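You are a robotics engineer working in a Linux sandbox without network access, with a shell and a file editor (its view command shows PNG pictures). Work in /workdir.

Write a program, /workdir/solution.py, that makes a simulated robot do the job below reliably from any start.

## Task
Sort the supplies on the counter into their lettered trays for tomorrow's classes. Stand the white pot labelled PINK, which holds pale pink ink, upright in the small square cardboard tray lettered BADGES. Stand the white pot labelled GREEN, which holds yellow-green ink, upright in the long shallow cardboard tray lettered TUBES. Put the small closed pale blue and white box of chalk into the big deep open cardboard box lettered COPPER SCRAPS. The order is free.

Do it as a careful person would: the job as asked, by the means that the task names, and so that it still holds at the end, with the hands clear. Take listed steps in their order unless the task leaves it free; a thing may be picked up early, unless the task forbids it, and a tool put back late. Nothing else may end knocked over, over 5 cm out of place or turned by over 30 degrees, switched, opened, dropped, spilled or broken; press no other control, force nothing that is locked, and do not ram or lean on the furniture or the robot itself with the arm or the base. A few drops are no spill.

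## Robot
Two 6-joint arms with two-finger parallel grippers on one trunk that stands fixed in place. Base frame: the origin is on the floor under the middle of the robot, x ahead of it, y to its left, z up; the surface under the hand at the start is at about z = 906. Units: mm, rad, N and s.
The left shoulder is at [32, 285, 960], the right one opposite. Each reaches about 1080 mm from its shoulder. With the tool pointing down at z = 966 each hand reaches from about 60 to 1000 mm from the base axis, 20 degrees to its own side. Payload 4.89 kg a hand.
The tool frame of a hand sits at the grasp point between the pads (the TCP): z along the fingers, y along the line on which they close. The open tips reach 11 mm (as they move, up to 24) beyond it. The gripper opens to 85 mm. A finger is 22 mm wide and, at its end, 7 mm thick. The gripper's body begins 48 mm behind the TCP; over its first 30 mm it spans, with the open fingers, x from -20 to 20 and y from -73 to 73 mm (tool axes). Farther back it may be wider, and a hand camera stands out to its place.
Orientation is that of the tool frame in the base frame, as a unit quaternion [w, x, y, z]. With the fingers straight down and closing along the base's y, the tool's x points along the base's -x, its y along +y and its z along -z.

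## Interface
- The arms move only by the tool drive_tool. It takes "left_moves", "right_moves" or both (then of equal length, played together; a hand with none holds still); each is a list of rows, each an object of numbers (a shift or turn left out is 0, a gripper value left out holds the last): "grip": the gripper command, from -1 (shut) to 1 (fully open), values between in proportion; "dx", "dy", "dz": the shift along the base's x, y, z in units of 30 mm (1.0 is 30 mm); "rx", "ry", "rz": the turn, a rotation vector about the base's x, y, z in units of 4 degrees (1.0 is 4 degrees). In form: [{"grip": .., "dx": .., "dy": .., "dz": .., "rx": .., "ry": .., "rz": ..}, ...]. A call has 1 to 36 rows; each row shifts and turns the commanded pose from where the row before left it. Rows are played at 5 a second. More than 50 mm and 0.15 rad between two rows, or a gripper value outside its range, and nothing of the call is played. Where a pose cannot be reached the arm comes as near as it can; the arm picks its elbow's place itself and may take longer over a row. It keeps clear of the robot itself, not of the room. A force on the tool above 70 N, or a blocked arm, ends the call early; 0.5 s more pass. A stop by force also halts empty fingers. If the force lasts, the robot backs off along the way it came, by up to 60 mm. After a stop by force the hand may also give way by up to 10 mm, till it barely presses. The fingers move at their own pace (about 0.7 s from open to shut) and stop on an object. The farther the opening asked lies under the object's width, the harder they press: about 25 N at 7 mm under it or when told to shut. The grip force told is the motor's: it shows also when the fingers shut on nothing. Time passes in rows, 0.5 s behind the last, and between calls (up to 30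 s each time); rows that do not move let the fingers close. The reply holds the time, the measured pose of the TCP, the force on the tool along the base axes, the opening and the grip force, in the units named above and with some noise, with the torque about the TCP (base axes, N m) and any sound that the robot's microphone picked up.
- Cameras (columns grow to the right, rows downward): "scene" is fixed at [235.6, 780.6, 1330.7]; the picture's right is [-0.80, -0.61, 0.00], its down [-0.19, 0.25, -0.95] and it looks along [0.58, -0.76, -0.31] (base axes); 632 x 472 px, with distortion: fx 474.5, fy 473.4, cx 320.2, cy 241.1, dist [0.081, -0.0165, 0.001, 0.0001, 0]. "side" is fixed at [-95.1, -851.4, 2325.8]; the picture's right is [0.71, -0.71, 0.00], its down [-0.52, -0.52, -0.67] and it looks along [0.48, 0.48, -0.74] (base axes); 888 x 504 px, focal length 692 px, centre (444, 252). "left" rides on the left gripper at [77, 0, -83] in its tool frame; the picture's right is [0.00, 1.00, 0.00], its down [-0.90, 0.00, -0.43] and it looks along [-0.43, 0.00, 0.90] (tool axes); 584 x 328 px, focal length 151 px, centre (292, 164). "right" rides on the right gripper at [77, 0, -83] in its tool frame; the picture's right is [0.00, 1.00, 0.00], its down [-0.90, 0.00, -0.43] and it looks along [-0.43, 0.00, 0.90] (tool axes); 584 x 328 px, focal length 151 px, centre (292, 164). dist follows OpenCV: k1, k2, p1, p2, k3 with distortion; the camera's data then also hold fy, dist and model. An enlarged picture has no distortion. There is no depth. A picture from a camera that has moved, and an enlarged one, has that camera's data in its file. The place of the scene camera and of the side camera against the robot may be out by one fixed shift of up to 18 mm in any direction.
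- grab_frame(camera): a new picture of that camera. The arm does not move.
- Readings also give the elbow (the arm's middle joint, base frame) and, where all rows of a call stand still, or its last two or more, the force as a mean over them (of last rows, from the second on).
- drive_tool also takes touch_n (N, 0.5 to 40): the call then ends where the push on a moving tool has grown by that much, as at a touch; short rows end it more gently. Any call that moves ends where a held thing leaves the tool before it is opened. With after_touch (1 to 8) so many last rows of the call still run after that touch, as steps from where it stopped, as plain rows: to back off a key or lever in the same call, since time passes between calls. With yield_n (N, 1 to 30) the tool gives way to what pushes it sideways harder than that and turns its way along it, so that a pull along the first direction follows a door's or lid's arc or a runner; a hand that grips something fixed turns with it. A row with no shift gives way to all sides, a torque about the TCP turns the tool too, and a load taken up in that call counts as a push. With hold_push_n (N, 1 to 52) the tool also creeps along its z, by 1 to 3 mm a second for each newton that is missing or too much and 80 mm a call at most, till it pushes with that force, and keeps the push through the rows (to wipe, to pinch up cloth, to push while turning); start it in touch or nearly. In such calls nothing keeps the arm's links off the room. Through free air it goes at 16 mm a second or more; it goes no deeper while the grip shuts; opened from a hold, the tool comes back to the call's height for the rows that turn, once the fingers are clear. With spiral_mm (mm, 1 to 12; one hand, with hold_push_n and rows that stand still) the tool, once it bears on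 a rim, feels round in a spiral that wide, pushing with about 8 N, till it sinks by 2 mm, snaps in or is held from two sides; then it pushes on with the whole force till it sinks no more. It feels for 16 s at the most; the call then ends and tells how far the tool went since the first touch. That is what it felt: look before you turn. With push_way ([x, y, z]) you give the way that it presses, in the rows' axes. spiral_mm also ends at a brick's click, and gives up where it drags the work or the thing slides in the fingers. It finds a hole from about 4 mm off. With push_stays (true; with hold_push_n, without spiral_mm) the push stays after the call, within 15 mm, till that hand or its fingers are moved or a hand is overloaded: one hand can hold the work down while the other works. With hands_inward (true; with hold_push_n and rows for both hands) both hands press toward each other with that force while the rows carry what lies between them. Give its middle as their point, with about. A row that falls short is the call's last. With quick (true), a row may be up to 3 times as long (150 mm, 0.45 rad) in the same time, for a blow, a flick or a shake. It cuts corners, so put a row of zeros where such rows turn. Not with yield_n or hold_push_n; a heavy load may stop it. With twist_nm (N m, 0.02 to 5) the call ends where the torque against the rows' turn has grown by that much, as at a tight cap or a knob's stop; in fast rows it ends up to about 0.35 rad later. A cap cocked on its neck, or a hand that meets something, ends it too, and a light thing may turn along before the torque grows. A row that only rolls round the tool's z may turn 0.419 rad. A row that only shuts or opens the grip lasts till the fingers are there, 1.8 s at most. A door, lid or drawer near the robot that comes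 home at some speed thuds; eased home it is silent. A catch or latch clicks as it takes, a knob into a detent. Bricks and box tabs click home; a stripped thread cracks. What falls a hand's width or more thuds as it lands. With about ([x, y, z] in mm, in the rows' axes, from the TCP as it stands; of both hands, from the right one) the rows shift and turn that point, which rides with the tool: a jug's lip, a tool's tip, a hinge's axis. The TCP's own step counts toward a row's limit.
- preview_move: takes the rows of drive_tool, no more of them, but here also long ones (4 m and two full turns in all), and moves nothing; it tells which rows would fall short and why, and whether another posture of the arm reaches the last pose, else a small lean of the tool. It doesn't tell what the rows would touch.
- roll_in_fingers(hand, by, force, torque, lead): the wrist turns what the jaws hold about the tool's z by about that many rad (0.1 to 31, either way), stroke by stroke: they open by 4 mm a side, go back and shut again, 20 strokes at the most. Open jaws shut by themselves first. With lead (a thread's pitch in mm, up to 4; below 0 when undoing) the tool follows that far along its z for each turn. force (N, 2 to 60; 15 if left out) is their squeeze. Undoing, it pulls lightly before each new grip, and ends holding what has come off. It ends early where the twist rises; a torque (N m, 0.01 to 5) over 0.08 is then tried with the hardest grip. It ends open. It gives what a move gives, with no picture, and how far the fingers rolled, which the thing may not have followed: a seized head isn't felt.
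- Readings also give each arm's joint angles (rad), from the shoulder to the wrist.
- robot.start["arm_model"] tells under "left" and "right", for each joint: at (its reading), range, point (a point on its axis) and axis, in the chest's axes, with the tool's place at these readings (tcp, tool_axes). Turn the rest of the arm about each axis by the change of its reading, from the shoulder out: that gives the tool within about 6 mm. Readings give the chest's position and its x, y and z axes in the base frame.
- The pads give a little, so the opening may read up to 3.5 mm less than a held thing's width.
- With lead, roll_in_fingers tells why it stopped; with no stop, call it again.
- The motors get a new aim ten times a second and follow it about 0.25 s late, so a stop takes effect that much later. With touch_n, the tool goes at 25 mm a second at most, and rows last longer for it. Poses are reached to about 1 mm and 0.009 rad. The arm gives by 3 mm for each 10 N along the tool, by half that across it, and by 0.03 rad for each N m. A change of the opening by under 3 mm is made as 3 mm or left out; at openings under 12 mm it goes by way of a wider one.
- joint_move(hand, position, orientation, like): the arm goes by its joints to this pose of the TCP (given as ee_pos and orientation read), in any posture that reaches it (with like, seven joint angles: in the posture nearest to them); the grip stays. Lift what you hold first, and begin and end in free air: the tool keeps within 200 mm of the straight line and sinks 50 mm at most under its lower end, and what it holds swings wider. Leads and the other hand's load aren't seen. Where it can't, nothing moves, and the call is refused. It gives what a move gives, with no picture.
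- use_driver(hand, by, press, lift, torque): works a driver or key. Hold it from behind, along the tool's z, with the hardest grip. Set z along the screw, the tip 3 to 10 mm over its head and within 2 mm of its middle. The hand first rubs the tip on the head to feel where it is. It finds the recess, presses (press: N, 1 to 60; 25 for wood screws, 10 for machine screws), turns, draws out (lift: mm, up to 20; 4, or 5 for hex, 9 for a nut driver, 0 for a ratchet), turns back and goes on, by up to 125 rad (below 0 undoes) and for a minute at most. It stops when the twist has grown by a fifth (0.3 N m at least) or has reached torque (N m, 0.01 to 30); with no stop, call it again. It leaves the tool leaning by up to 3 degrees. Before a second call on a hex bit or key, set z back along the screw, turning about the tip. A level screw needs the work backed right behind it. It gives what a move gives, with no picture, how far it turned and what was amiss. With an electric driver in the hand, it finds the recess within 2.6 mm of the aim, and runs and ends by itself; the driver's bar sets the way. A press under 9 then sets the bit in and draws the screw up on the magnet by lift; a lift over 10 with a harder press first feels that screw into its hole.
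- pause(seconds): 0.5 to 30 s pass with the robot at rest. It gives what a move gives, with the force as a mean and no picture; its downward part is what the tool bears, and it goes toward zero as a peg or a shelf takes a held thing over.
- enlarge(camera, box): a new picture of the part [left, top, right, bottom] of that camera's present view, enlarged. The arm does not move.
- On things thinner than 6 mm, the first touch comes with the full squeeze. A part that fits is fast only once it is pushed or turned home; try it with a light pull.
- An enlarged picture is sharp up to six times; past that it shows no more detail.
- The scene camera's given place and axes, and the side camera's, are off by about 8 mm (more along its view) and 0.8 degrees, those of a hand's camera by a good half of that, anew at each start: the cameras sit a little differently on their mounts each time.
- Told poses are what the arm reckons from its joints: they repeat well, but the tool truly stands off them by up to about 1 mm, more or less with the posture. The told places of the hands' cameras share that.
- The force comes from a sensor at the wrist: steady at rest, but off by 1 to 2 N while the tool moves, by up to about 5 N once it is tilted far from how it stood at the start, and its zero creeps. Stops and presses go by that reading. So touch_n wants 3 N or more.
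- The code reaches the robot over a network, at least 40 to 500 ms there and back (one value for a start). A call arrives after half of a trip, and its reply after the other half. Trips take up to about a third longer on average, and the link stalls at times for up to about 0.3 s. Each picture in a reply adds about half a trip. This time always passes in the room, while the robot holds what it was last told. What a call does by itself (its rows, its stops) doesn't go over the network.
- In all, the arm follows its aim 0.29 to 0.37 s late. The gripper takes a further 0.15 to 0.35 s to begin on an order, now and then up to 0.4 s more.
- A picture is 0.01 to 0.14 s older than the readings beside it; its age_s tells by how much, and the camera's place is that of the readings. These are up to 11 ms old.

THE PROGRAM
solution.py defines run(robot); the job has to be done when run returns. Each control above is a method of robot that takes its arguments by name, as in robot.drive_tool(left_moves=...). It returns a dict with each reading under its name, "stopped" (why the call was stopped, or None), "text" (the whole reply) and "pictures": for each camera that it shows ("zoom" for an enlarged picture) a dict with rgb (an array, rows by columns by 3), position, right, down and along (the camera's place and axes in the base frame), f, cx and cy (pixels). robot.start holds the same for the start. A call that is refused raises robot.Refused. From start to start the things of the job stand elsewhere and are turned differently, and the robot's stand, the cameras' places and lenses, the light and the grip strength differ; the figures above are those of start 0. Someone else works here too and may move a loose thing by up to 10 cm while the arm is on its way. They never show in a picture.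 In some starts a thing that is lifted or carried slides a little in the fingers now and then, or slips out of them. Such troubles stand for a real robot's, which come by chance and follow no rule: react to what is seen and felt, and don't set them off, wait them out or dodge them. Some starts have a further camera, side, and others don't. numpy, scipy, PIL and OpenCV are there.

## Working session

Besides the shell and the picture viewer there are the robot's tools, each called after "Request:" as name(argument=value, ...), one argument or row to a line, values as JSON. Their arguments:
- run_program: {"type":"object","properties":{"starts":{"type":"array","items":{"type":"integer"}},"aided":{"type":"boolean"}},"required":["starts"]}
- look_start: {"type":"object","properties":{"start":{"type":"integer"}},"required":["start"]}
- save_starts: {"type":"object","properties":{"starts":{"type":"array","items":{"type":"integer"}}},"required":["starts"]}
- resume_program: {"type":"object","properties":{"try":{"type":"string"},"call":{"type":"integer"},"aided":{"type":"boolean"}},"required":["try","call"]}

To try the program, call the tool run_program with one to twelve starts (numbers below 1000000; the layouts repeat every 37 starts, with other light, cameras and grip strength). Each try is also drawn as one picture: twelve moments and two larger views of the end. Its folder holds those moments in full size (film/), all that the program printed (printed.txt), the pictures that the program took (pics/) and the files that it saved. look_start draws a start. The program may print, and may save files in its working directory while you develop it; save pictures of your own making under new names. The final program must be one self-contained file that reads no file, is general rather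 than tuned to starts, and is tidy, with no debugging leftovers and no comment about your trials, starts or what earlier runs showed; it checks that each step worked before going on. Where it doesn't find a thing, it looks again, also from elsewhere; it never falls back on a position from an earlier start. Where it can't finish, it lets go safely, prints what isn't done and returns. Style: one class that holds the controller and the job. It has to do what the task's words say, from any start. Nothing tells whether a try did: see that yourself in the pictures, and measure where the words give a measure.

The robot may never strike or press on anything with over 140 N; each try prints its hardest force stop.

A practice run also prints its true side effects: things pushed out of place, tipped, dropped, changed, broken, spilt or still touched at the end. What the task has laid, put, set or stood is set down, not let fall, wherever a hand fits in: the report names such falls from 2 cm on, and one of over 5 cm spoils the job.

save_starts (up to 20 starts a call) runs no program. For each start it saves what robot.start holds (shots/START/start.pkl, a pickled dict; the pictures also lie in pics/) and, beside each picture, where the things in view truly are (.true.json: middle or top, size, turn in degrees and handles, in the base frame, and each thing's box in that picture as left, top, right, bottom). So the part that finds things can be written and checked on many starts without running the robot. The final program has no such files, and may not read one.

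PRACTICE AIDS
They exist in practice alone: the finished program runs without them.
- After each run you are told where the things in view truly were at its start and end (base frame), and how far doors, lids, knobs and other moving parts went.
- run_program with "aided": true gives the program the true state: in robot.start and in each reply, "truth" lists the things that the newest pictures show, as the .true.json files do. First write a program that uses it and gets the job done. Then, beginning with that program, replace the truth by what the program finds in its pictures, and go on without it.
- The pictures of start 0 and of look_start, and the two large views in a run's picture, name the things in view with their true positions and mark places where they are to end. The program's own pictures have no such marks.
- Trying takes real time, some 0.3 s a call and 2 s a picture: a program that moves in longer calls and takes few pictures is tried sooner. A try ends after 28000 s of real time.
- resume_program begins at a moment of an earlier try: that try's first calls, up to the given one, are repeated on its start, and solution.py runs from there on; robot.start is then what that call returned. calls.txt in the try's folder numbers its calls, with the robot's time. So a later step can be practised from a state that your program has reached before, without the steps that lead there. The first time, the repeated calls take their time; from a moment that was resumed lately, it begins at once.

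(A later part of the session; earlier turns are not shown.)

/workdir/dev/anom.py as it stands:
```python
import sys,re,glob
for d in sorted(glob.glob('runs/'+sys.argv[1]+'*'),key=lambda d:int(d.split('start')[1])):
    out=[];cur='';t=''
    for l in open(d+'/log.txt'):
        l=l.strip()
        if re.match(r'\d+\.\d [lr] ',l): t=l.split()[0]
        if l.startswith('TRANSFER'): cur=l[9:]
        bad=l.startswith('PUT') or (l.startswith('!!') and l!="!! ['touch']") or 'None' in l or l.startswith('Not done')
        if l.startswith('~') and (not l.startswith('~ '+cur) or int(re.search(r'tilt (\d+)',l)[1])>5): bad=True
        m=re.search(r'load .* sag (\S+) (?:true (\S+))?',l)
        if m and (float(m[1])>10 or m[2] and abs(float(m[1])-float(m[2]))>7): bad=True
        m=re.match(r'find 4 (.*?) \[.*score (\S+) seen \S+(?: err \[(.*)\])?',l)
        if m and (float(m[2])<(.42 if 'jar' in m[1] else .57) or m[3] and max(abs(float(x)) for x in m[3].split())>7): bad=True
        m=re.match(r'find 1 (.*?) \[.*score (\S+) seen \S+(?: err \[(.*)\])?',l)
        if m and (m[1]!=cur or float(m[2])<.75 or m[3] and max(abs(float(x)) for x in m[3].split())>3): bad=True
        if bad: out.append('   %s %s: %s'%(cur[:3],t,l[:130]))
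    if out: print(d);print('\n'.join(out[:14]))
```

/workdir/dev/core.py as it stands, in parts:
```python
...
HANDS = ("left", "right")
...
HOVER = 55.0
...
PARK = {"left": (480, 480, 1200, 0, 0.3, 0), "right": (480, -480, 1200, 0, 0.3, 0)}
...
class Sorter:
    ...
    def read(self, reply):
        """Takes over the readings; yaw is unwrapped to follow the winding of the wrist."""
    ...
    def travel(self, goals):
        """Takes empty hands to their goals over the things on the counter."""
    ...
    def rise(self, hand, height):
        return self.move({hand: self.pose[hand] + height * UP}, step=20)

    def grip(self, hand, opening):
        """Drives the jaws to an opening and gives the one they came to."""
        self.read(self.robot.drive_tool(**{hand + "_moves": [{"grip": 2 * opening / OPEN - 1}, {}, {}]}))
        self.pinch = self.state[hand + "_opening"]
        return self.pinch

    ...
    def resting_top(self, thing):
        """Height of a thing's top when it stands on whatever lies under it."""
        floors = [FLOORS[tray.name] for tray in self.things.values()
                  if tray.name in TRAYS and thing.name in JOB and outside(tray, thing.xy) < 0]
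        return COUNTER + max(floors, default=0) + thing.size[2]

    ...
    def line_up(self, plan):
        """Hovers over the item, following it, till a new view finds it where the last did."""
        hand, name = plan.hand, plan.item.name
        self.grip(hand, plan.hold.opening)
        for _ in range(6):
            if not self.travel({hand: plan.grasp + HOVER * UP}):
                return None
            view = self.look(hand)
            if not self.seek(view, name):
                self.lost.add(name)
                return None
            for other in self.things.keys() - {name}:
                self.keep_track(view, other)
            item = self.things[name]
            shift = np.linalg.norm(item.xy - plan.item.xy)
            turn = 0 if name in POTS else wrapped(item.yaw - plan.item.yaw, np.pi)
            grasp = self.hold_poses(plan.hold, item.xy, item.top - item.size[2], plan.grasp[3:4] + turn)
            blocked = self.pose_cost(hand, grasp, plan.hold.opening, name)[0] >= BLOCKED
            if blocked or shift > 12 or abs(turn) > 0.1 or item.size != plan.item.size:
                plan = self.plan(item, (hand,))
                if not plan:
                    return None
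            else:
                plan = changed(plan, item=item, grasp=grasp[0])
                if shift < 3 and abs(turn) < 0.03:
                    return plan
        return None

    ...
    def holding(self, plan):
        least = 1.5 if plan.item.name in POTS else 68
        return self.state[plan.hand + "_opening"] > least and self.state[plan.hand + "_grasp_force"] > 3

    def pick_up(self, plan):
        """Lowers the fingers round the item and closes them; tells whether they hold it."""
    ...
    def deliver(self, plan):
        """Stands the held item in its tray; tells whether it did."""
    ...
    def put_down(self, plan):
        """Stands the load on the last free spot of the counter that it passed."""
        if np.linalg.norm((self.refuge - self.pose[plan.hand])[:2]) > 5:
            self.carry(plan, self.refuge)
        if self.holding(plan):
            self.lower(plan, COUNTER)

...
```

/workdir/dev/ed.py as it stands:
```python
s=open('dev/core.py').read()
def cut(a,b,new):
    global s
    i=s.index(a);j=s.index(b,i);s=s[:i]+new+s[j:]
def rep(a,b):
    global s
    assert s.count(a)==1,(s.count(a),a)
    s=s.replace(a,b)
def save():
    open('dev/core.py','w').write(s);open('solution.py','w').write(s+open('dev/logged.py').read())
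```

Request:
run_program(
  starts=[20,21,22,23,24,111,112,113,114,115],
  aided=true,
)

```text
start 20: the program ran to its end; ended at 204 s after 98 calls; force stops 0; side effects: none; picture: runs/013_start20/film.png
truly, at the start (base frame, mm): mixing pot middle [664.0, 158.0, 946.0], turned 5.0 degrees; badge box top [996.0, 62.0, 910.0], turned -108.0 degrees; mixing pot middle [722.0, -233.0, 946.0], turned 133.0 degrees; tube box top [974.0, -168.0, 910.0], turned 3.0 degrees; chalk box middle [816.0, 92.0, 943.0], turned -114.0 degrees; pigment jar middle [705.0, 261.0, 953.0], turned 180.0 degrees
truly, at the end (base frame, mm): mixing pot middle [998.0, 67.0, 950.0], turned 17.0 degrees; badge box top [996.0, 62.0, 910.0], turned -107.0 degrees; mixing pot middle [953.0, -171.0, 950.0], turned 114.0 degrees; tube box top [974.0, -168.0, 910.0], turned 3.0 degrees; chalk box middle [956.0, 322.0, 952.0], turned -152.0 degrees; pigment jar middle [705.0, 261.0, 953.0], turned 180.0 degrees
truly, parts that move: eleventh small brayer roller turns from 0 (shut) to 360 (open) degrees: -0 at the start, -0 to -0 on the way, -0 at the end
{'PINK pot': 1, 'GREEN pot': 1, 'chalk box': 1} Done: both pots and the chalk box are in their trays.

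start 21: the program ran to its end; ended at 264 s after 105 calls; force stops 0; side effects: none; picture: runs/013_start21/film.png
truly, at the start (base frame, mm): mixing pot middle [648.0, -109.0, 946.0], turned -118.0 degrees; badge box top [1003.0, 3.0, 910.0], turned -155.0 degrees; mixing pot middle [695.0, -295.0, 946.0], turned -40.0 degrees; tube box top [1016.0, -302.0, 910.0], turned 142.0 degrees; chalk box middle [743.0, 35.0, 943.0], turned 16.0 degrees; small cardboard box top [950.0, 320.0, 910.0], turned 180.0 degrees; pigment jar middle [705.0, 261.0, 953.0], turned 180.0 degrees
truly, at the end (base frame, mm): mixing pot middle [993.0, 7.0, 950.0], turned -97.0 degrees; badge box top [1003.0, 3.0, 910.0], turned -155.0 degrees; mixing pot middle [993.0, -280.0, 950.0], turned -25.0 degrees; tube box top [1016.0, -302.0, 910.0], turned 142.0 degrees; chalk box middle [948.0, 322.0, 952.0], turned 28.0 degrees; small cardboard box top [950.0, 320.0, 910.0], turned 180.0 degrees; pigment jar middle [705.0, 261.0, 953.0], turned 180.0 degrees
truly, parts that move: eleventh small brayer roller turns from 0 (shut) to 360 (open) degrees: -0 at the start, -0 to -0 on the way, -0 at the end
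{'PINK pot': 1, 'GREEN pot': 1, 'chalk box': 1} Done: both pots and the chalk box are in their trays.

start 22: the program ran to its end; ended at 310 s after 153 calls; force stops 0; side effects: none; picture: runs/013_start22/film.png
truly, at the start (base frame, mm): mixing pot middle [677.0, -119.0, 946.0], turned -95.0 degrees; badge box top [1028.0, 93.0, 910.0], turned 94.0 degrees; mixing pot middle [797.0, -330.0, 946.0], turned 90.0 degrees; tube box top [1027.0, -247.0, 910.0], turned -44.0 degrees; chalk box middle [856.0, 36.0, 943.0], turned 149.0 degrees; small cardboard box top [950.0, 320.0, 910.0], turned 180.0 degrees; pigment jar middle [705.0, 261.0, 953.0], turned 180.0 degrees; stirring stick middle [830.0, -630.0, 902.0], turned -175.0 degrees; newsprint pad middle [785.0, -430.0, 722.0], turned -84.0 degrees; tube box middle [1027.0, -247.0, 931.0], turned -44.0 degrees; copper plate middle [926.0, 296.0, 914.0], turned 128.0 degrees; copper plate middle [935.0, 305.0, 912.0], turned 106.0 degrees; newsprint pad middle [763.0, 321.0, 731.0], turned -82.0 degrees; small cardboard box middle [950.0, 320.0, 968.0], turned 180.0 degrees; copper plate middle [947.0, 349.0, 911.0], turned 125.0 degrees
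truly, at the end (base frame, mm): mixing pot middle [1032.0, 95.0, 950.0], turned -114.0 degrees; badge box top [1028.0, 93.0, 910.0], turned 94.0 degrees; mixing pot middle [1014.0, -228.0, 950.0], turned 104.0 degrees; tube box top [1027.0, -247.0, 910.0], turned -44.0 degrees; chalk box middle [986.0, 322.0, 951.0], turned -160.0 degrees; small cardboard box top [950.0, 320.0, 910.0], turned 180.0 degrees; pigment jar middle [705.0, 261.0, 953.0], turned 180.0 degrees
truly, parts that move: eleventh small brayer roller turns from 0 (shut) to 360 (open) degrees: -0 at the start, -0 to -0 on the way, -0 at the end
{'PINK pot': 3, 'GREEN pot': 1, 'chalk box': 1} Done: both pots and the chalk box are in their trays.

start 23: the program ran to its end; ended at 250 s after 99 calls; force stops 0; side effects: none; picture: runs/013_start23/film.png
truly, at the start (base frame, mm): mixing pot middle [815.0, -126.0, 946.0], turned -77.0 degrees; badge box top [1040.0, -36.0, 910.0], turned 80.0 degrees; mixing pot middle [661.0, -188.0, 946.0], turned 30.0 degrees; tube box top [1054.0, -349.0, 910.0], turned -76.0 degrees; chalk box middle [736.0, 20.0, 943.0], turned 125.0 degrees; pigment jar middle [705.0, 261.0, 953.0], turned 180.0 degrees
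truly, at the end (base frame, mm): mixing pot middle [1026.0, -49.0, 950.0], turned -78.0 degrees; badge box top [1040.0, -36.0, 910.0], turned 80.0 degrees; mixing pot middle [1050.0, -346.0, 950.0], turned 21.0 degrees; tube box top [1054.0, -349.0, 910.0], turned -76.0 degrees; chalk box middle [956.0, 315.0, 952.0], turned 157.0 degrees; pigment jar middle [705.0, 261.0, 953.0], turned 180.0 degrees
{'PINK pot': 1, 'GREEN pot': 1, 'chalk box': 1} Done: both pots and the chalk box are in their trays.

start 24: the program ran to its end; ended at 208 s after 100 calls; force stops 0; side effects: none; picture: runs/013_start24/film.png
truly, at the start (base frame, mm): mixing pot middle [765.0, -103.0, 946.0], turned -2.0 degrees; badge box top [917.0, 59.0, 910.0], turned -93.0 degrees; mixing pot middle [724.0, -267.0, 946.0], turned -90.0 degrees; tube box top [1089.0, -217.0, 910.0], turned -21.0 degrees; chalk box middle [689.0, 157.0, 943.0], turned 92.0 degrees; small cardboard box top [1000.0, 320.0, 910.0], turned 180.0 degrees; pigment jar middle [755.0, 261.0, 953.0], turned 180.0 degrees
truly, at the end (base frame, mm): mixing pot middle [921.0, 60.0, 950.0], turned 4.0 degrees; badge box top [917.0, 59.0, 910.0], turned -93.0 degrees; mixing pot middle [1043.0, -198.0, 950.0], turned -81.0 degrees; tube box top [1089.0, -217.0, 910.0], turned -21.0 degrees; chalk box middle [977.0, 323.0, 952.0], turned 28.0 degrees; small cardboard box top [1000.0, 320.0, 910.0], turned 180.0 degrees; pigment jar middle [755.0, 261.0, 953.0], turned 180.0 degrees
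truly, parts that move: eleventh small brayer roller turns from 0 (shut) to 360 (open) degrees: -0 at the start, -0 to -0 on the way, -0 at the end
{'PINK pot': 1, 'GREEN pot': 1, 'chalk box': 1} Done: both pots and the chalk box are in their trays.

start 111: the program ran to its end; ended at 208 s after 97 calls; force stops 0; side effects: none; picture: runs/013_start111/film.png
truly, at the start (base frame, mm): mixing pot middle [662.0, -60.0, 946.0], turned 168.0 degrees; badge box top [934.0, 80.0, 910.0], turned 1.0 degrees; mixing pot middle [678.0, -402.0, 946.0], turned 158.0 degrees; tube box top [972.0, -199.0, 910.0], turned -13.0 degrees; chalk box middle [714.0, 131.0, 943.0], turned 65.0 degrees; pigment jar middle [705.0, 261.0, 953.0], turned -180.0 degrees
truly, at the end (base frame, mm): mixing pot middle [934.0, 82.0, 950.0], turned 180.0 degrees; badge box top [934.0, 80.0, 910.0], turned 1.0 degrees; mixing pot middle [947.0, -192.0, 950.0], turned 177.0 degrees; tube box top [972.0, -199.0, 910.0], turned -13.0 degrees; chalk box middle [951.0, 320.0, 952.0], turned 28.0 degrees; pigment jar middle [705.0, 261.0, 953.0], turned -180.0 degrees
{'PINK pot': 1, 'GREEN pot': 1, 'chalk box': 1} Done: both pots and the chalk box are in their trays.

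start 112: the program ran to its end; ended at 225 s after 97 calls; force stops 0; side effects: none; picture: runs/013_start112/film.png
truly, at the start (base frame, mm): mixing pot middle [697.0, -182.0, 946.0], turned 131.0 degrees; badge box top [914.0, 32.0, 910.0], turned 6.0 degrees; mixing pot middle [671.0, -378.0, 946.0], turned 3.0 degrees; tube box top [948.0, -333.0, 910.0], turned -132.0 degrees; chalk box middle [743.0, 46.0, 943.0], turned 30.0 degrees; small cardboard box top [950.0, 270.0, 910.0], turned 180.0 degrees; pigment jar middle [705.0, 211.0, 953.0], turned 180.0 degrees; tube box middle [948.0, -333.0, 931.0], turned -132.0 degrees; stirring stick middle [830.0, -680.0, 902.0], turned -175.0 degrees
truly, at the end (base frame, mm): mixing pot middle [911.0, 33.0, 950.0], turned 139.0 degrees; badge box top [914.0, 32.0, 910.0], turned 6.0 degrees; mixing pot middle [944.0, -335.0, 950.0], turned -2.0 degrees; tube box top [948.0, -333.0, 910.0], turned -132.0 degrees; chalk box middle [951.0, 268.0, 952.0], turned 28.0 degrees; small cardboard box top [950.0, 270.0, 910.0], turned 180.0 degrees; pigment jar middle [705.0, 211.0, 953.0], turned 180.0 degrees; small brayer middle [866.0, 519.0, 1357.0], turned 90.0 degrees
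{'PINK pot': 1, 'GREEN pot': 1, 'chalk box': 1} Done: both pots and the chalk box are in their trays.

start 113: the program ran to its end; ended at 245 s after 107 calls; force stops 0; side effects: none; picture: runs/013_start113/film.png
truly, at the start (base frame, mm): mixing pot middle [724.0, -202.0, 946.0], turned -101.0 degrees; badge box top [924.0, 33.0, 910.0], turned 85.0 degrees; mixing pot middle [729.0, -432.0, 946.0], turned -60.0 degrees; tube box top [1029.0, -313.0, 910.0], turned 161.0 degrees; chalk box middle [753.0, -65.0, 943.0], turned 151.0 degrees; pigment jar middle [755.0, 261.0, 953.0], turned 180.0 degrees
truly, at the end (base frame, mm): mixing pot middle [931.0, 34.0, 950.0], turned -93.0 degrees; badge box top [924.0, 33.0, 910.0], turned 85.0 degrees; mixing pot middle [984.0, -293.0, 950.0], turned -50.0 degrees; tube box top [1029.0, -313.0, 910.0], turned 161.0 degrees; chalk box middle [1004.0, 320.0, 952.0], turned -152.0 degrees; pigment jar middle [755.0, 261.0, 953.0], turned 180.0 degrees
{'PINK pot': 1, 'GREEN pot': 1, 'chalk box': 1} Done: both pots and the chalk box are in their trays.

start 114: the program ran to its end; ended at 200 s after 97 calls; force stops 0; side effects: none; picture: runs/013_start114/film.png
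truly, at the start (base frame, mm): mixing pot middle [687.0, 11.0, 946.0], turned -112.0 degrees; badge box top [885.0, 37.0, 910.0], turned 93.0 degrees; mixing pot middle [716.0, -371.0, 946.0], turned 41.0 degrees; tube box top [988.0, -316.0, 910.0], turned -172.0 degrees; chalk box middle [647.0, 156.0, 943.0], turned 9.0 degrees; small cardboard box top [950.0, 370.0, 910.0], turned 180.0 degrees; pigment jar middle [705.0, 311.0, 953.0], turned 180.0 degrees; badge box middle [885.0, 37.0, 926.0], turned 93.0 degrees; tube box middle [988.0, -316.0, 931.0], turned -172.0 degrees
truly, at the end (base frame, mm): mixing pot middle [887.0, 36.0, 950.0], turned -91.0 degrees; badge box top [885.0, 37.0, 910.0], turned 93.0 degrees; mixing pot middle [991.0, -318.0, 950.0], turned 37.0 degrees; tube box top [988.0, -316.0, 910.0], turned -172.0 degrees; chalk box middle [957.0, 370.0, 952.0], turned 28.0 degrees; small cardboard box top [950.0, 370.0, 910.0], turned 180.0 degrees; pigment jar middle [705.0, 311.0, 953.0], turned 180.0 degrees; badge box middle [885.0, 37.0, 926.0], turned 93.0 degrees
truly, parts that move: eleventh small brayer roller turns from 0 (shut) to 360 (open) degrees: -0 at the start, -0 to -0 on the way, -0 at the end
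{'PINK pot': 1, 'GREEN pot': 1, 'chalk box': 1} Done: both pots and the chalk box are in their trays.

start 115: the program ran to its end; ended at 231 s after 102 calls; force stops 0; side effects: none; picture: runs/013_start115/film.png
truly, at the start (base frame, mm): mixing pot middle [775.0, -147.0, 946.0], turned 160.0 degrees; badge box top [886.0, 99.0, 910.0], turned -2.0 degrees; mixing pot middle [690.0, -428.0, 946.0], turned -173.0 degrees; tube box top [1063.0, -322.0, 910.0], turned 95.0 degrees; chalk box middle [658.0, 17.0, 943.0], turned -147.0 degrees; small cardboard box top [950.0, 320.0, 910.0], turned 180.0 degrees; pigment jar middle [705.0, 261.0, 953.0], turned 180.0 degrees; badge box middle [886.0, 99.0, 926.0], turned -2.0 degrees
truly, at the end (base frame, mm): mixing pot middle [889.0, 103.0, 950.0], turned -177.0 degrees; badge box top [886.0, 99.0, 910.0], turned -2.0 degrees; mixing pot middle [1067.0, -322.0, 950.0], turned -164.0 degrees; tube box top [1063.0, -322.0, 910.0], turned 95.0 degrees; chalk box middle [950.0, 323.0, 952.0], turned -152.0 degrees; small cardboard box top [950.0, 320.0, 910.0], turned 180.0 degrees; pigment jar middle [705.0, 261.0, 953.0], turned 180.0 degrees; badge box middle [886.0, 99.0, 926.0], turned -2.0 degrees
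truly, parts that move: eleventh small brayer roller turns from 0 (shut) to 360 (open) degrees: -0 at the start, -0 to -0 on the way, -0 at the end
{'PINK pot': 1, 'GREEN pot': 1, 'chalk box': 1} Done: both pots and the chalk box are in their trays.
```

```bash
cd /workdir && python3 dev/anom.py 013 | head -60; echo; awk '/TRANSFER PINK/{c++} c>=1' runs/013_start22/log.txt | grep -v "find 4\|survey" | cut -c1-150 | head -150
```

```text
runs/013_start21
    10.7: find 4 BADGES tray [994.   6.] 26 h40 score 0.62 seen 4.00 err [-8.7  2.8] 0.8
   GRE 102.8: find 4 BADGES tray [994.   6.] 26 h40 score 0.72 seen 4.00 err [-8.7  2.8] 0.8
   cha 260.5: find 4 chalk box [941. 323.] -152 h75 score 0.82 seen 2.47 err [-7.3  0.6] -0.3
runs/013_start22
   PIN 112.6: ~ PINK pot [ 671. -126.  955.] -97.0 tilt 15 rel [ -6. -36. -52.]
   PIN 112.6: pic 23 look_at_load left    load PINK pot sag 24.5 true 12.0 score 0.85 err [7.8 0.8] 0.0
   PIN 112.6: PUT DOWN
   PIN 126.4: find 4 TUBES tray [1035. -248.] 136 h50 score 0.79 seen 3.63 err [ 7.6 -0.6] 0.2
   PIN 167.3: ~ PINK pot [ 958.  -43. 1054.] -107.0 tilt 7 rel [-12. -45. -42.]
   PIN 167.3: pic 34 look_at_load left    load PINK pot sag 18.0 true 3.6 score 0.90 err [-3.   1.6] 0.0
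   PIN 167.3: PUT DOWN
   PIN 169.0: ~ PINK pot [ 958.  -44. 1076.] -107.0 tilt 7 rel [-12. -45. -43.]
   PIN 169.0: pic 35 look_at_load left    load PINK pot sag 18.0 true 4.1 score 0.91 err [-3.4  2.5] 0.0
   PIN 171.1: ~ PINK pot [ 904.  -83. 1069.] -110.0 tilt 11 rel [-16. -44. -44.]
   PIN 171.1: pic 36 look_at_load left    load PINK pot sag 18.0 true 5.6 score 0.98 err [1.5 2.9] 0.0
   PIN 173.7: ~ PINK pot [ 847. -121.  987.] -111.0 tilt 11 rel [-16. -45. -45.]
   PIN 173.7: pic 37 look_at_load left    load PINK pot sag 18.0 true 5.7 score 0.99 err [1.1 2.3] 0.0
   PIN 175.8: ~ PINK pot [ 847. -121.  970.] -111.0 tilt 11 rel [-15. -45. -44.]
runs/013_start23
   GRE 50.3: find 1 GREEN pot [ 700. -266.] -0 h80 score 0.78 seen 0.92 err [ 3.5 -1.7] 0.0
runs/013_start24
    7.3: find 4 COPPER SCRAPS box [1008.  321.] 0 h125 score 0.63 seen 3.16 err [7.9 1.2] 0.4
   GRE 84.2: find 4 COPPER SCRAPS box [1007.  321.] 0 h125 score 0.72 seen 3.14 err [7.2 1.1] 0.4
   GRE 84.2: find 4 TUBES tray [1097. -218.] 159 h50 score 0.78 seen 3.23 err [ 7.6 -1.5] 0.4
   PIN 143.2: find 4 GREEN pot [1050. -199.] -143 h80 score 0.74 seen 3.06 err [ 7.4 -1.1] 0.0
   PIN 143.2: find 4 COPPER SCRAPS box [1007.  322.] 0 h125 score 0.76 seen 3.04 err [7.1 1.5] 0.4
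   PIN 143.2: find 4 TUBES tray [1097. -218.] 160 h50 score 0.78 seen 3.66 err [ 7.8 -1.3] 0.6
   cha 207.6: find 4 GREEN pot [1050. -199.] -143 h80 score 0.77 seen 3.07 err [ 7.1 -1.1] 0.0
   cha 207.6: find 4 TUBES tray [1097. -218.] 160 h50 score 0.80 seen 3.20 err [ 7.8 -1.5] 0.7
runs/013_start112
    8.8: find 4 TUBES tray [ 943. -336.] 47 h50 score 0.55 seen 3.54 err [-4.7 -3.2] -1.0
   PIN 153.6: find 4 BADGES tray [914.  32.] 6 h40 score 0.51 seen 2.94 err [-0.4  0.4] -0.2
runs/013_start113
    8.8: find 4 TUBES tray [1037. -311.] 161 h50 score 0.61 seen 3.83 err [8.4 1.9] -0.4
   GRE 90.8: find 4 TUBES tray [1036. -314.] 161 h50 score 0.79 seen 3.48 err [ 7.3 -1.3] 0.3
   PIN 172.0: find 4 BADGES tray [931.  35.] 86 h40 score 0.77 seen 3.27 err [7.2 2. ] 1.0
   cha 242.6: find 4 BADGES tray [932.  34.] 86 h40 score 0.77 seen 3.39 err [7.7 1.2] 1.1
runs/013_start115
   GRE 47.3: find 1 GREEN pot [ 783. -418.] -0 h80 score 0.71 seen 1.00 err [ 0.9 -2.1] 0.0

TRANSFER PINK pot
95.5 r [ 480. -480. 1200.] [ 0.01  0.31 -0.  ] Fz 0.8 o 36.0 0.1
97.6 l [ 630.  170. 1260.] [0.   0.45 0.  ] Fz 0.7 o 36.0 0.1
103.9 l [ 640. -139. 1039.] [ 2.1  -0.77 -0.07] Fz 1.6 o 36.0 0.1
103.9 r [ 479. -480. 1200.] [ 0.01  0.31 -0.  ] Fz 0.5 o 36.0 0.1
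  pic 21 line_up left
    find 1 PINK pot [ 677. -120.] -0 h80 score 0.90 seen 0.66 err [-0.2 -1. ] 0.0
105.5 l [ 637. -139. 1033.] [ 2.1  -0.77 -0.06] Fz 1.4 o 36.0 0.0
109.0 l [ 637. -139.  985.] [ 2.1  -0.77 -0.06] Fz 0.6 o 36.0 0.2
  pic 22 look_at_load left    load PINK pot sag 1.7 true -0.3 score 0.91 err [ 2.3 -1. ] 0.0
111.0 l [ 637. -139.  985.] [ 2.1  -0.76 -0.06] Fz 1.1 o 7.5 41.8
112.6 l [ 637. -139. 1007.] [ 2.1  -0.76 -0.06] Fz -2.0 o 10.8 3.6
      ~ PINK pot [ 671. -126.  955.] -97.0 tilt 15 rel [ -6. -36. -52.]
  pic 23 look_at_load left    load PINK pot sag 24.5 true 12.0 score 0.85 err [7.8 0.8] 0.0
PUT DOWN
115.2 l [ 637. -139.  991.] [ 2.1  -0.76 -0.06] Fz -0.8 o 6.3 41.5
   !! ['touch']
      ~ PINK pot [ 680. -123.  949.] -101.0 tilt 3 rel [ -8. -45. -42.]
   !! ['touch']
118.3 l [ 637. -139.  991.] [ 2.1  -0.76 -0.06] Fz 1.5 o 36.0 0.0
      ~ PINK pot [ 680. -125.  946.] -103.0 tilt 0 rel [-10. -44. -45.]
120.1 l [ 637. -139. 1046.] [ 2.1  -0.76 -0.06] Fz 0.3 o 36.0 0.0
126.4 l [ 629.  171. 1260.] [-0.    0.45  0.  ] Fz -0.3 o 36.0 0.0
126.4 r [ 630. -270. 1260.] [-0.    0.45 -0.  ] Fz 1.1 o 36.0 0.1
  plan PINK pot ('left', array([ 4., 44., 79.]), array([ 2.1 , -0.77]), array([991.8,  73.7, 988.9,   2.1]), 14)
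  plan chalk box ('left', array([ 2.,  0., 58.]), array([-0.52,  0.63]), array([986.4, 321.7, 973.4,   0.3]), 20)
TRANSFER PINK pot
141.8 r [ 480. -480. 1199.] [-0.   0.3  0. ] Fz 0.6 o 36.0 0.2
149.6 l [ 643. -145. 1041.] [ 2.1  -0.77 -0.06] Fz 1.4 o 36.0 0.0
  pic 28 line_up left
    find 1 PINK pot [ 680. -125.] 121 h80 score 0.86 seen 0.66 err [-0.4 -0.4] 0.0
151.1 l [ 640. -145. 1032.] [ 2.1  -0.77 -0.07] Fz 1.2 o 36.0 0.1
154.6 l [ 640. -144.  985.] [ 2.1  -0.77 -0.06] Fz 1.8 o 36.0 0.0
  pic 29 look_at_load left    load PINK pot sag 0.7 true 0.5 score 0.87 err [0.6 0.1] 0.0
156.7 l [ 640. -144.  985.] [ 2.1  -0.77 -0.06] Fz 2.0 o 7.5 42.0
158.3 l [ 639. -144. 1007.] [ 2.1  -0.77 -0.05] Fz -2.6 o 7.5 42.1
      ~ PINK pot [ 679. -126.  968.] -105.0 tilt 0 rel [ -5. -43. -39.]
  pic 30 look_at_load left    load PINK pot sag -0.5 true -0.0 score 0.99 err [-0.3 -0.4] 0.0
160.3 l [ 719. -143. 1008.] [ 2.1  -0.77 -0.06] Fz -2.7 o 7.5 41.9
      ~ PINK pot [ 759. -125.  969.] -104.0 tilt 0 rel [ -5. -44. -39.]
  pic 31 look_at_load left    load PINK pot sag -0.3 true -0.3 score 0.98 err [-0.  -0.2] 0.0
162.6 l [ 800. -131. 1010.] [ 2.12 -0.77 -0.06] Fz -2.4 o 7.5 42.1
      ~ PINK pot [ 840. -112.  971.] -103.0 tilt 0 rel [ -4. -44. -39.]
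  pic 32 look_at_load left    load PINK pot sag -0.7 true 0.2 score 1.00 err [-0.7 -0.4] 0.0
165.3 l [ 863. -103. 1096.] [ 2.12 -0.77 -0.06] Fz -2.4 o 6.9 41.6
      ~ PINK pot [ 905.  -87. 1055.] -105.0 tilt 4 rel [ -8. -44. -41.]
  pic 33 look_at_load left    load PINK pot sag 0.5 true 1.4 score 0.99 err [-1.6  0.7] 0.0
167.3 l [ 914.  -57. 1096.] [ 2.14 -0.77 -0.06] Fz -2.1 o 6.0 41.5
      ~ PINK pot [ 958.  -43. 1054.] -107.0 tilt 7 rel [-12. -45. -42.]
  pic 34 look_at_load left    load PINK pot sag 18.0 true 3.6 score 0.90 err [-3.   1.6] 0.0
PUT DOWN
169.0 l [ 914.  -58. 1119.] [ 2.14 -0.77 -0.06] Fz -2.2 o 6.0 41.1
      ~ PINK pot [ 958.  -44. 1076.] -107.0 tilt 7 rel [-12. -45. -43.]
  pic 35 look_at_load left    load PINK pot sag 18.0 true 4.1 score 0.91 err [-3.4  2.5] 0.0
171.1 l [ 858.  -93. 1114.] [ 2.13 -0.77 -0.06] Fz -2.7 o 4.8 40.0
      ~ PINK pot [ 904.  -83. 1069.] -110.0 tilt 11 rel [-16. -44. -44.]
  pic 36 look_at_load left    load PINK pot sag 18.0 true 5.6 score 0.98 err [1.5 2.9] 0.0
173.7 l [ 801. -131. 1032.] [ 2.12 -0.76 -0.06] Fz -1.5 o 4.8 40.5
      ~ PINK pot [ 847. -121.  987.] -111.0 tilt 11 rel [-16. -45. -45.]
  pic 37 look_at_load left    load PINK pot sag 18.0 true 5.7 score 0.99 err [1.1 2.3] 0.0
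175.8 l [ 801. -131. 1014.] [ 2.12 -0.76 -0.06] Fz -1.5 o 4.8 39.8
      ~ PINK pot [ 847. -121.  970.] -111.0 tilt 11 rel [-15. -45. -44.]
178.5 l [ 801. -132.  998.] [ 2.12 -0.76 -0.06] Fz -0.3 o 4.8 40.0
   !! ['touch']
      ~ PINK pot [ 847. -121.  953.] -111.0 tilt 11 rel [-15. -45. -45.]
   !! ['touch']
181.8 l [ 801. -132.  998.] [ 2.12 -0.76 -0.06] Fz 0.8 o 36.0 0.1
      ~ PINK pot [ 848. -124.  946.] -110.0 tilt 0 rel [-18. -44. -52.]
183.5 l [ 800. -131. 1052.] [ 2.12 -0.76 -0.06] Fz 0.8 o 36.0 0.0
190.0 l [ 630.  170. 1260.] [-0.    0.45  0.  ] Fz 0.2 o 36.0 0.2
190.0 r [ 630. -270. 1260.] [-0.01  0.45  0.  ] Fz 1.7 o 36.0 0.0
  plan PINK pot ('left', array([ 4., 44., 79.]), array([ 2.2 , -0.77]), array([991.6,  73.2, 988.9,   2.1]), 15)
  plan chalk box ('left', array([ 2.,  0., 58.]), array([-0.52,  0.63]), array([986.3, 321.5, 973.4,   0.3]), 20)
TRANSFER chalk box
205.2 r [ 480. -480. 1200.] [0.01 0.3  0.  ] Fz 1.5 o 36.0 0.0
207.3 l [ 630.  170. 1260.] [-0.    0.45  0.  ] Fz 0.5 o 85.2 0.0
210.4 l [ 860.   35. 1019.] [-0.52  0.63 -0.01] Fz 1.5 o 85.2 0.1
  pic 42 line_up left
    find 1 chalk box [857.  35.] 149 h75 score 0.95 seen 1.00 err [ 0.6 -1.4] 0.4
212.4 l [ 858.   34. 1011.] [-0.54  0.63  0.  ] Fz 1.2 o 85.2 0.0
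216.0 l [858.  34. 964.] [-0.53  0.63  0.  ] Fz 1.1 o 85.2 0.1
  pic 43 look_at_load left    load chalk box sag 0.1 true 0.5 score 0.92 err [ 0.6 -1.2] 0.9
218.1 l [858.  34. 965.] [-0.53  0.63  0.  ] Fz 1.6 o 75.9 24.3
219.6 l [858.  34. 986.] [-0.53  0.63  0.  ] Fz -2.3 o 75.9 24.1
      ~ chalk box [857.  35. 965.] 149.0 tilt 0 rel [ -2.   1. -21.]
  pic 44 look_at_load left    load chalk box sag 1.2 true 0.3 score 0.82 err [ 2.5 -1.4] 1.9
222.1 l [ 866.   94. 1072.] [-0.38  0.63 -0.  ] Fz -1.6 o 75.9 24.3
      ~ chalk box [ 864.   95. 1051.] 158.0 tilt 0 rel [ -2.   1. -21.]
  pic 45 look_at_load left    load chalk box sag 1.4 true 0.4 score 0.42 err [ 2.9 -0.9] 2.2
224.5 l [ 881.  158. 1127.] [-0.19  0.63  0.  ] Fz -1.2 o 75.9 24.4
      ~ chalk box [ 879.  158. 1106.] 169.0 tilt 0 rel [ -2.  -0. -21.]
  pic 46 look_at_load left    load chalk box sag 1.4 true 1.4 score 0.81 err [3.1 1.4] 4.2
226.6 l [ 907.  216. 1128.] [-0.01  0.63  0.  ] Fz -1.6 o 75.9 23.9
      ~ chalk box [ 905.  216. 1102.] 180.0 tilt 3 rel [ -2.   0. -26.]
  pic 47 look_at_load left    load chalk box sag 8.9 true 4.8 score 0.74 err [ 3.2 -0.3] -0.3
228.6 l [ 943.  271. 1135.] [0.17 0.62 0.  ] Fz -1.8 o 75.9 24.3
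      ~ chalk box [ 941.  271. 1109.] -170.0 tilt 2 rel [ -2.   0. -26.]
  pic 48 look_at_load left    load chalk box sag 9.3 true 5.4 score 0.58 err [2.9 0.3] -0.1
230.8 l [ 986.  321. 1134.] [0.34 0.64 0.  ] Fz -2.4 o 75.9 24.6
      ~ chalk box [ 985.  321. 1108.] -160.0 tilt 3 rel [ -1.   0. -26.]
  pic 49 look_at_load left    load chalk box sag 9.7 true 5.5 score 0.39 err [2.8 1.2] -0.1
  pic 50 look_at_load left    load chalk box sag 9.5 true 5.5 score 0.29 err [2.9 1. ] -0.6
    track COPPER SCRAPS box score 0.48 seen 0.26 err [ 3.4 -1.2] 2.8
237.8 l [986. 321. 995.] [0.34 0.64 0.  ] Fz -1.4 o 75.9 23.9
      ~ chalk box [985. 321. 969.] -160.0 tilt 3 rel [ -1.   0. -26.]
240.2 l [986. 321. 982.] [0.34 0.64 0.  ] Fz -1.3 o 75.9 24.5
   !! ['touch']
      ~ chalk box [985. 321. 955.] -160.0 tilt 3 rel [ -1.   0. -26.]
   !! ['touch']
243.2 l [986. 321. 981.] [0.34 0.63 0.  ] Fz 0.4 o 85.2 0.1
      ~ chalk box [986. 322. 951.] -160.0 tilt 3 rel [ -0.   1. -30.]
244.9 l [ 986.  321. 1036.] [0.34 0.63 0.  ] Fz 0.1 o 85.2 0.0
248.4 l [ 630.  170. 1260.] [0.01 0.45 0.  ] Fz 0.4 o 85.2 0.0
248.4 r [ 630. -269. 1260.] [-0.    0.45 -0.  ] Fz 1.5 o 36.0 0.0
  plan PINK pot ('left', array([ 4., 44., 79.]), array([ 2.2 , -0.77]), array([993.4,  73.9, 988.9,   2.1]), 12)
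TRANSFER PINK pot
265.6 r [ 480. -480. 1200.] [-0.    0.3   0.01] Fz 0.9 o 36.0 0.0
267.5 l [ 630.  170. 1260.] [0.01 0.45 0.  ] Fz 0.4 o 35.7 0.1
274.0 l [ 814. -147. 1040.] [ 2.2  -0.77 -0.06] Fz 1.2 o 35.7 0.1
  pic 55 line_up left
    find 1 PINK pot [ 848. -124.] 122 h80 score 0.93 seen 0.66 err [0.3 0.2] 0.0
275.5 l [ 810. -146. 1040.] [ 2.2  -0.77 -0.06] Fz 1.2 o 35.7 0.1
  pic 56 line_up left
    find 1 PINK pot [ 848. -124.] 122 h80 score 0.93 seen 0.66 err [ 0.3 -0.3] 0.0
277.1 l [ 811. -147. 1032.] [ 2.2  -0.77 -0.06] Fz 1.1 o 35.7 0.0
280.6 l [ 810. -147.  985.] [ 2.2  -0.77 -0.06] Fz 1.5 o 35.7 0.0
  pic 57 look_at_load left    load PINK pot sag -0.3 true 0.2 score 0.93 err [-0.4 -0.4] 0.0
282.6 l [ 810. -147.  985.] [ 2.2  -0.77 -0.06] Fz 1.9 o 8.1 41.4
284.2 l [ 811. -147. 1007.] [ 2.2  -0.77 -0.06] Fz -2.4 o 8.1 41.5
      ~ PINK pot [ 849. -124.  968.] -111.0 tilt 0 rel [ -4. -44. -39.]
  pic 58 look_at_load left    load PINK pot sag -1.0 true -0.2 score 0.99 err [-1.1 -1.2] 0.0
286.2 l [ 855.  -93. 1007.] [ 2.18 -0.76 -0.06] Fz -2.1 o 8.1 41.7
      ~ PINK pot [893. -70. 968.] -112.0 tilt 0 rel [ -4. -44. -39.]
  pic 59 look_at_load left    load PINK pot sag -0.8 true 0.1 score 0.99 err [-1.  -1.4] 0.0
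288.7 l [ 904.  -34. 1060.] [ 2.18 -0.77 -0.06] Fz -1.7 o 8.1 41.7
      ~ PINK pot [ 942.  -12. 1021.] -112.0 tilt 0 rel [ -4. -44. -39.]
  pic 60 look_at_load left    load PINK pot sag -0.5 true 0.1 score 0.94 err [-0.4 -0.1] 0.0
290.8 l [ 949.   20. 1061.] [ 2.16 -0.77 -0.05] Fz -1.8 o 8.1 41.2
      ~ PINK pot [ 987.   41. 1022.] -113.0 tilt 0 rel [ -4. -44. -39.]
  pic 61 look_at_load left    load PINK pot sag -0.0 true 0.2 score 0.95 err [0.  0.1] 0.0
292.8 l [ 993.   74. 1061.] [ 2.15 -0.76 -0.06] Fz -2.1 o 8.1 41.4
      ~ PINK pot [1032.   95. 1022.] -114.0 tilt 0 rel [ -4. -44. -39.]
  pic 62 look_at_load left    load PINK pot sag 0.9 true 0.3 score 0.94 err [ 1.6 -0. ] 0.0
  pic 63 look_at_load left    load PINK pot sag -0.8 true 0.3 score 0.96 err [-0.5 -0.8] 0.0
296.9 l [993.  74. 999.] [ 2.15 -0.76 -0.06] Fz -1.1 o 8.1 42.2
      ~ PINK pot [1032.   95.  961.] -114.0 tilt 0 rel [ -4. -44. -38.]
299.1 l [994.  74. 989.] [ 2.15 -0.76 -0.06] Fz -0.2 o 8.1 42.0
   !! ['touch']
      ~ PINK pot [1033.   95.  950.] -114.0 tilt 0 rel [ -4. -44. -39.]
301.0 l [994.  74. 989.] [ 2.15 -0.76 -0.06] Fz 1.2 o 36.3 0.0
```

```bash
cd /workdir && python3 - <<'EOF'
import sys;sys.path.insert(0,'dev')
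from ed import *
rep("""        hand, name = plan.hand, plan.item.name
        self.travel({other: PARK[other] for other in HANDS if other != hand})
        plan = self.line_up(plan)
        if plan:
            self.refuge = plan.grasp
            if self.pick_up(plan) and not self.deliver(plan) and self.holding(plan):
                self.put_down(plan)
            self.grip(hand, plan.hold.opening)
            self.rise(hand, HOVER)
            self.things[name].top = self.resting_top(self.things[name])
""","""        hand, name = plan.hand, plan.item.name
        self.travel({other: PARK[other] for other in HANDS if other != hand})
        plan = self.line_up(plan)
        if plan:
            self.refuge, loaded = plan.grasp, False
            try:
                loaded = self.pick_up(plan)
                loaded = loaded and not self.deliver(plan)
            finally:
                if loaded and self.holding(plan):
                    self.put_down(plan)
                self.grip(hand, plan.hold.opening)
                self.rise(hand, HOVER)
            self.things[name].top = self.resting_top(self.things[name])
""")
save()
EOF
cp dev/core.py solution.py
python3 - <<'EOF'
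import ast,collections
src=open('/workdir/solution.py').read();t=ast.parse(src)
names=collections.Counter(n.id for n in ast.walk(t) if isinstance(n,ast.Name) and isinstance(n.ctx,ast.Load))
attrs=collections.Counter(n.attr for n in ast.walk(t) if isinstance(n,ast.Attribute) and isinstance(n.ctx,ast.Load))
for n in t.body:
    if isinstance(n,ast.Assign):
        for m in ast.walk(n.targets[0]):
            if isinstance(m,ast.Name) and not names[m.id]: print('unused const',m.id)
for f in ast.walk(t):
    if isinstance(f,ast.FunctionDef):
        if not names[f.name] and not attrs[f.name]: print('unused fn',f.name)
        L={n.id for n in ast.walk(f) if isinstance(n,ast.Name) and isinstance(n.ctx,ast.Load)}
        for v in {n.id for n in ast.walk(f) if isinstance(n,ast.Name) and isinstance(n.ctx,ast.Store)}|{a.arg for a in f.args.args}:
            if v not in L and v!='_': print('unused var',f.name,v)
EOF
awk 'length>120{print FNR": "length}' solution.py; grep -n -i "truth\|open(\|pickle\|debug\|print" solution.py; md5sum solution.py
```

```text
unused fn run
unused fn __init__
83:    """Distance of points from a thing's footprint, negative inside it."""
92:    """Points round a thing's footprint and their outward normals, in its own axes."""
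818:            print("The robot refused a call:", refusal)
821:            print(f"Not done: the {name} was not seen standing in the {JOB[name]}.")
823:            print("Done: both pots and the chalk box are in their trays.")
12a73e7e40fb24a60b79388a72f3ce4d  solution.py
```

```bash
cd /workdir && python3 - <<'EOF'
import sys;sys.path.insert(0,'dev')
from ed import *
rep("""            self.refuge, loaded = plan.grasp, False
            try:
                loaded = self.pick_up(plan)
                loaded = loaded and not self.deliver(plan)
            finally:
                if loaded and self.holding(plan):
""","""            self.refuge, delivered = plan.grasp, False
            try:
                delivered = self.pick_up(plan) and self.deliver(plan)
            finally:
                if not delivered and self.holding(plan):
""")
save()
EOF
cp dev/core.py solution.py; md5sum solution.py; tail -5 solution.py
```

```text
cd77aca456c2a59f8412c7a022173077  solution.py
            print("Done: both pots and the chalk box are in their trays.")


def run(robot):
    Sorter(robot).work()
```

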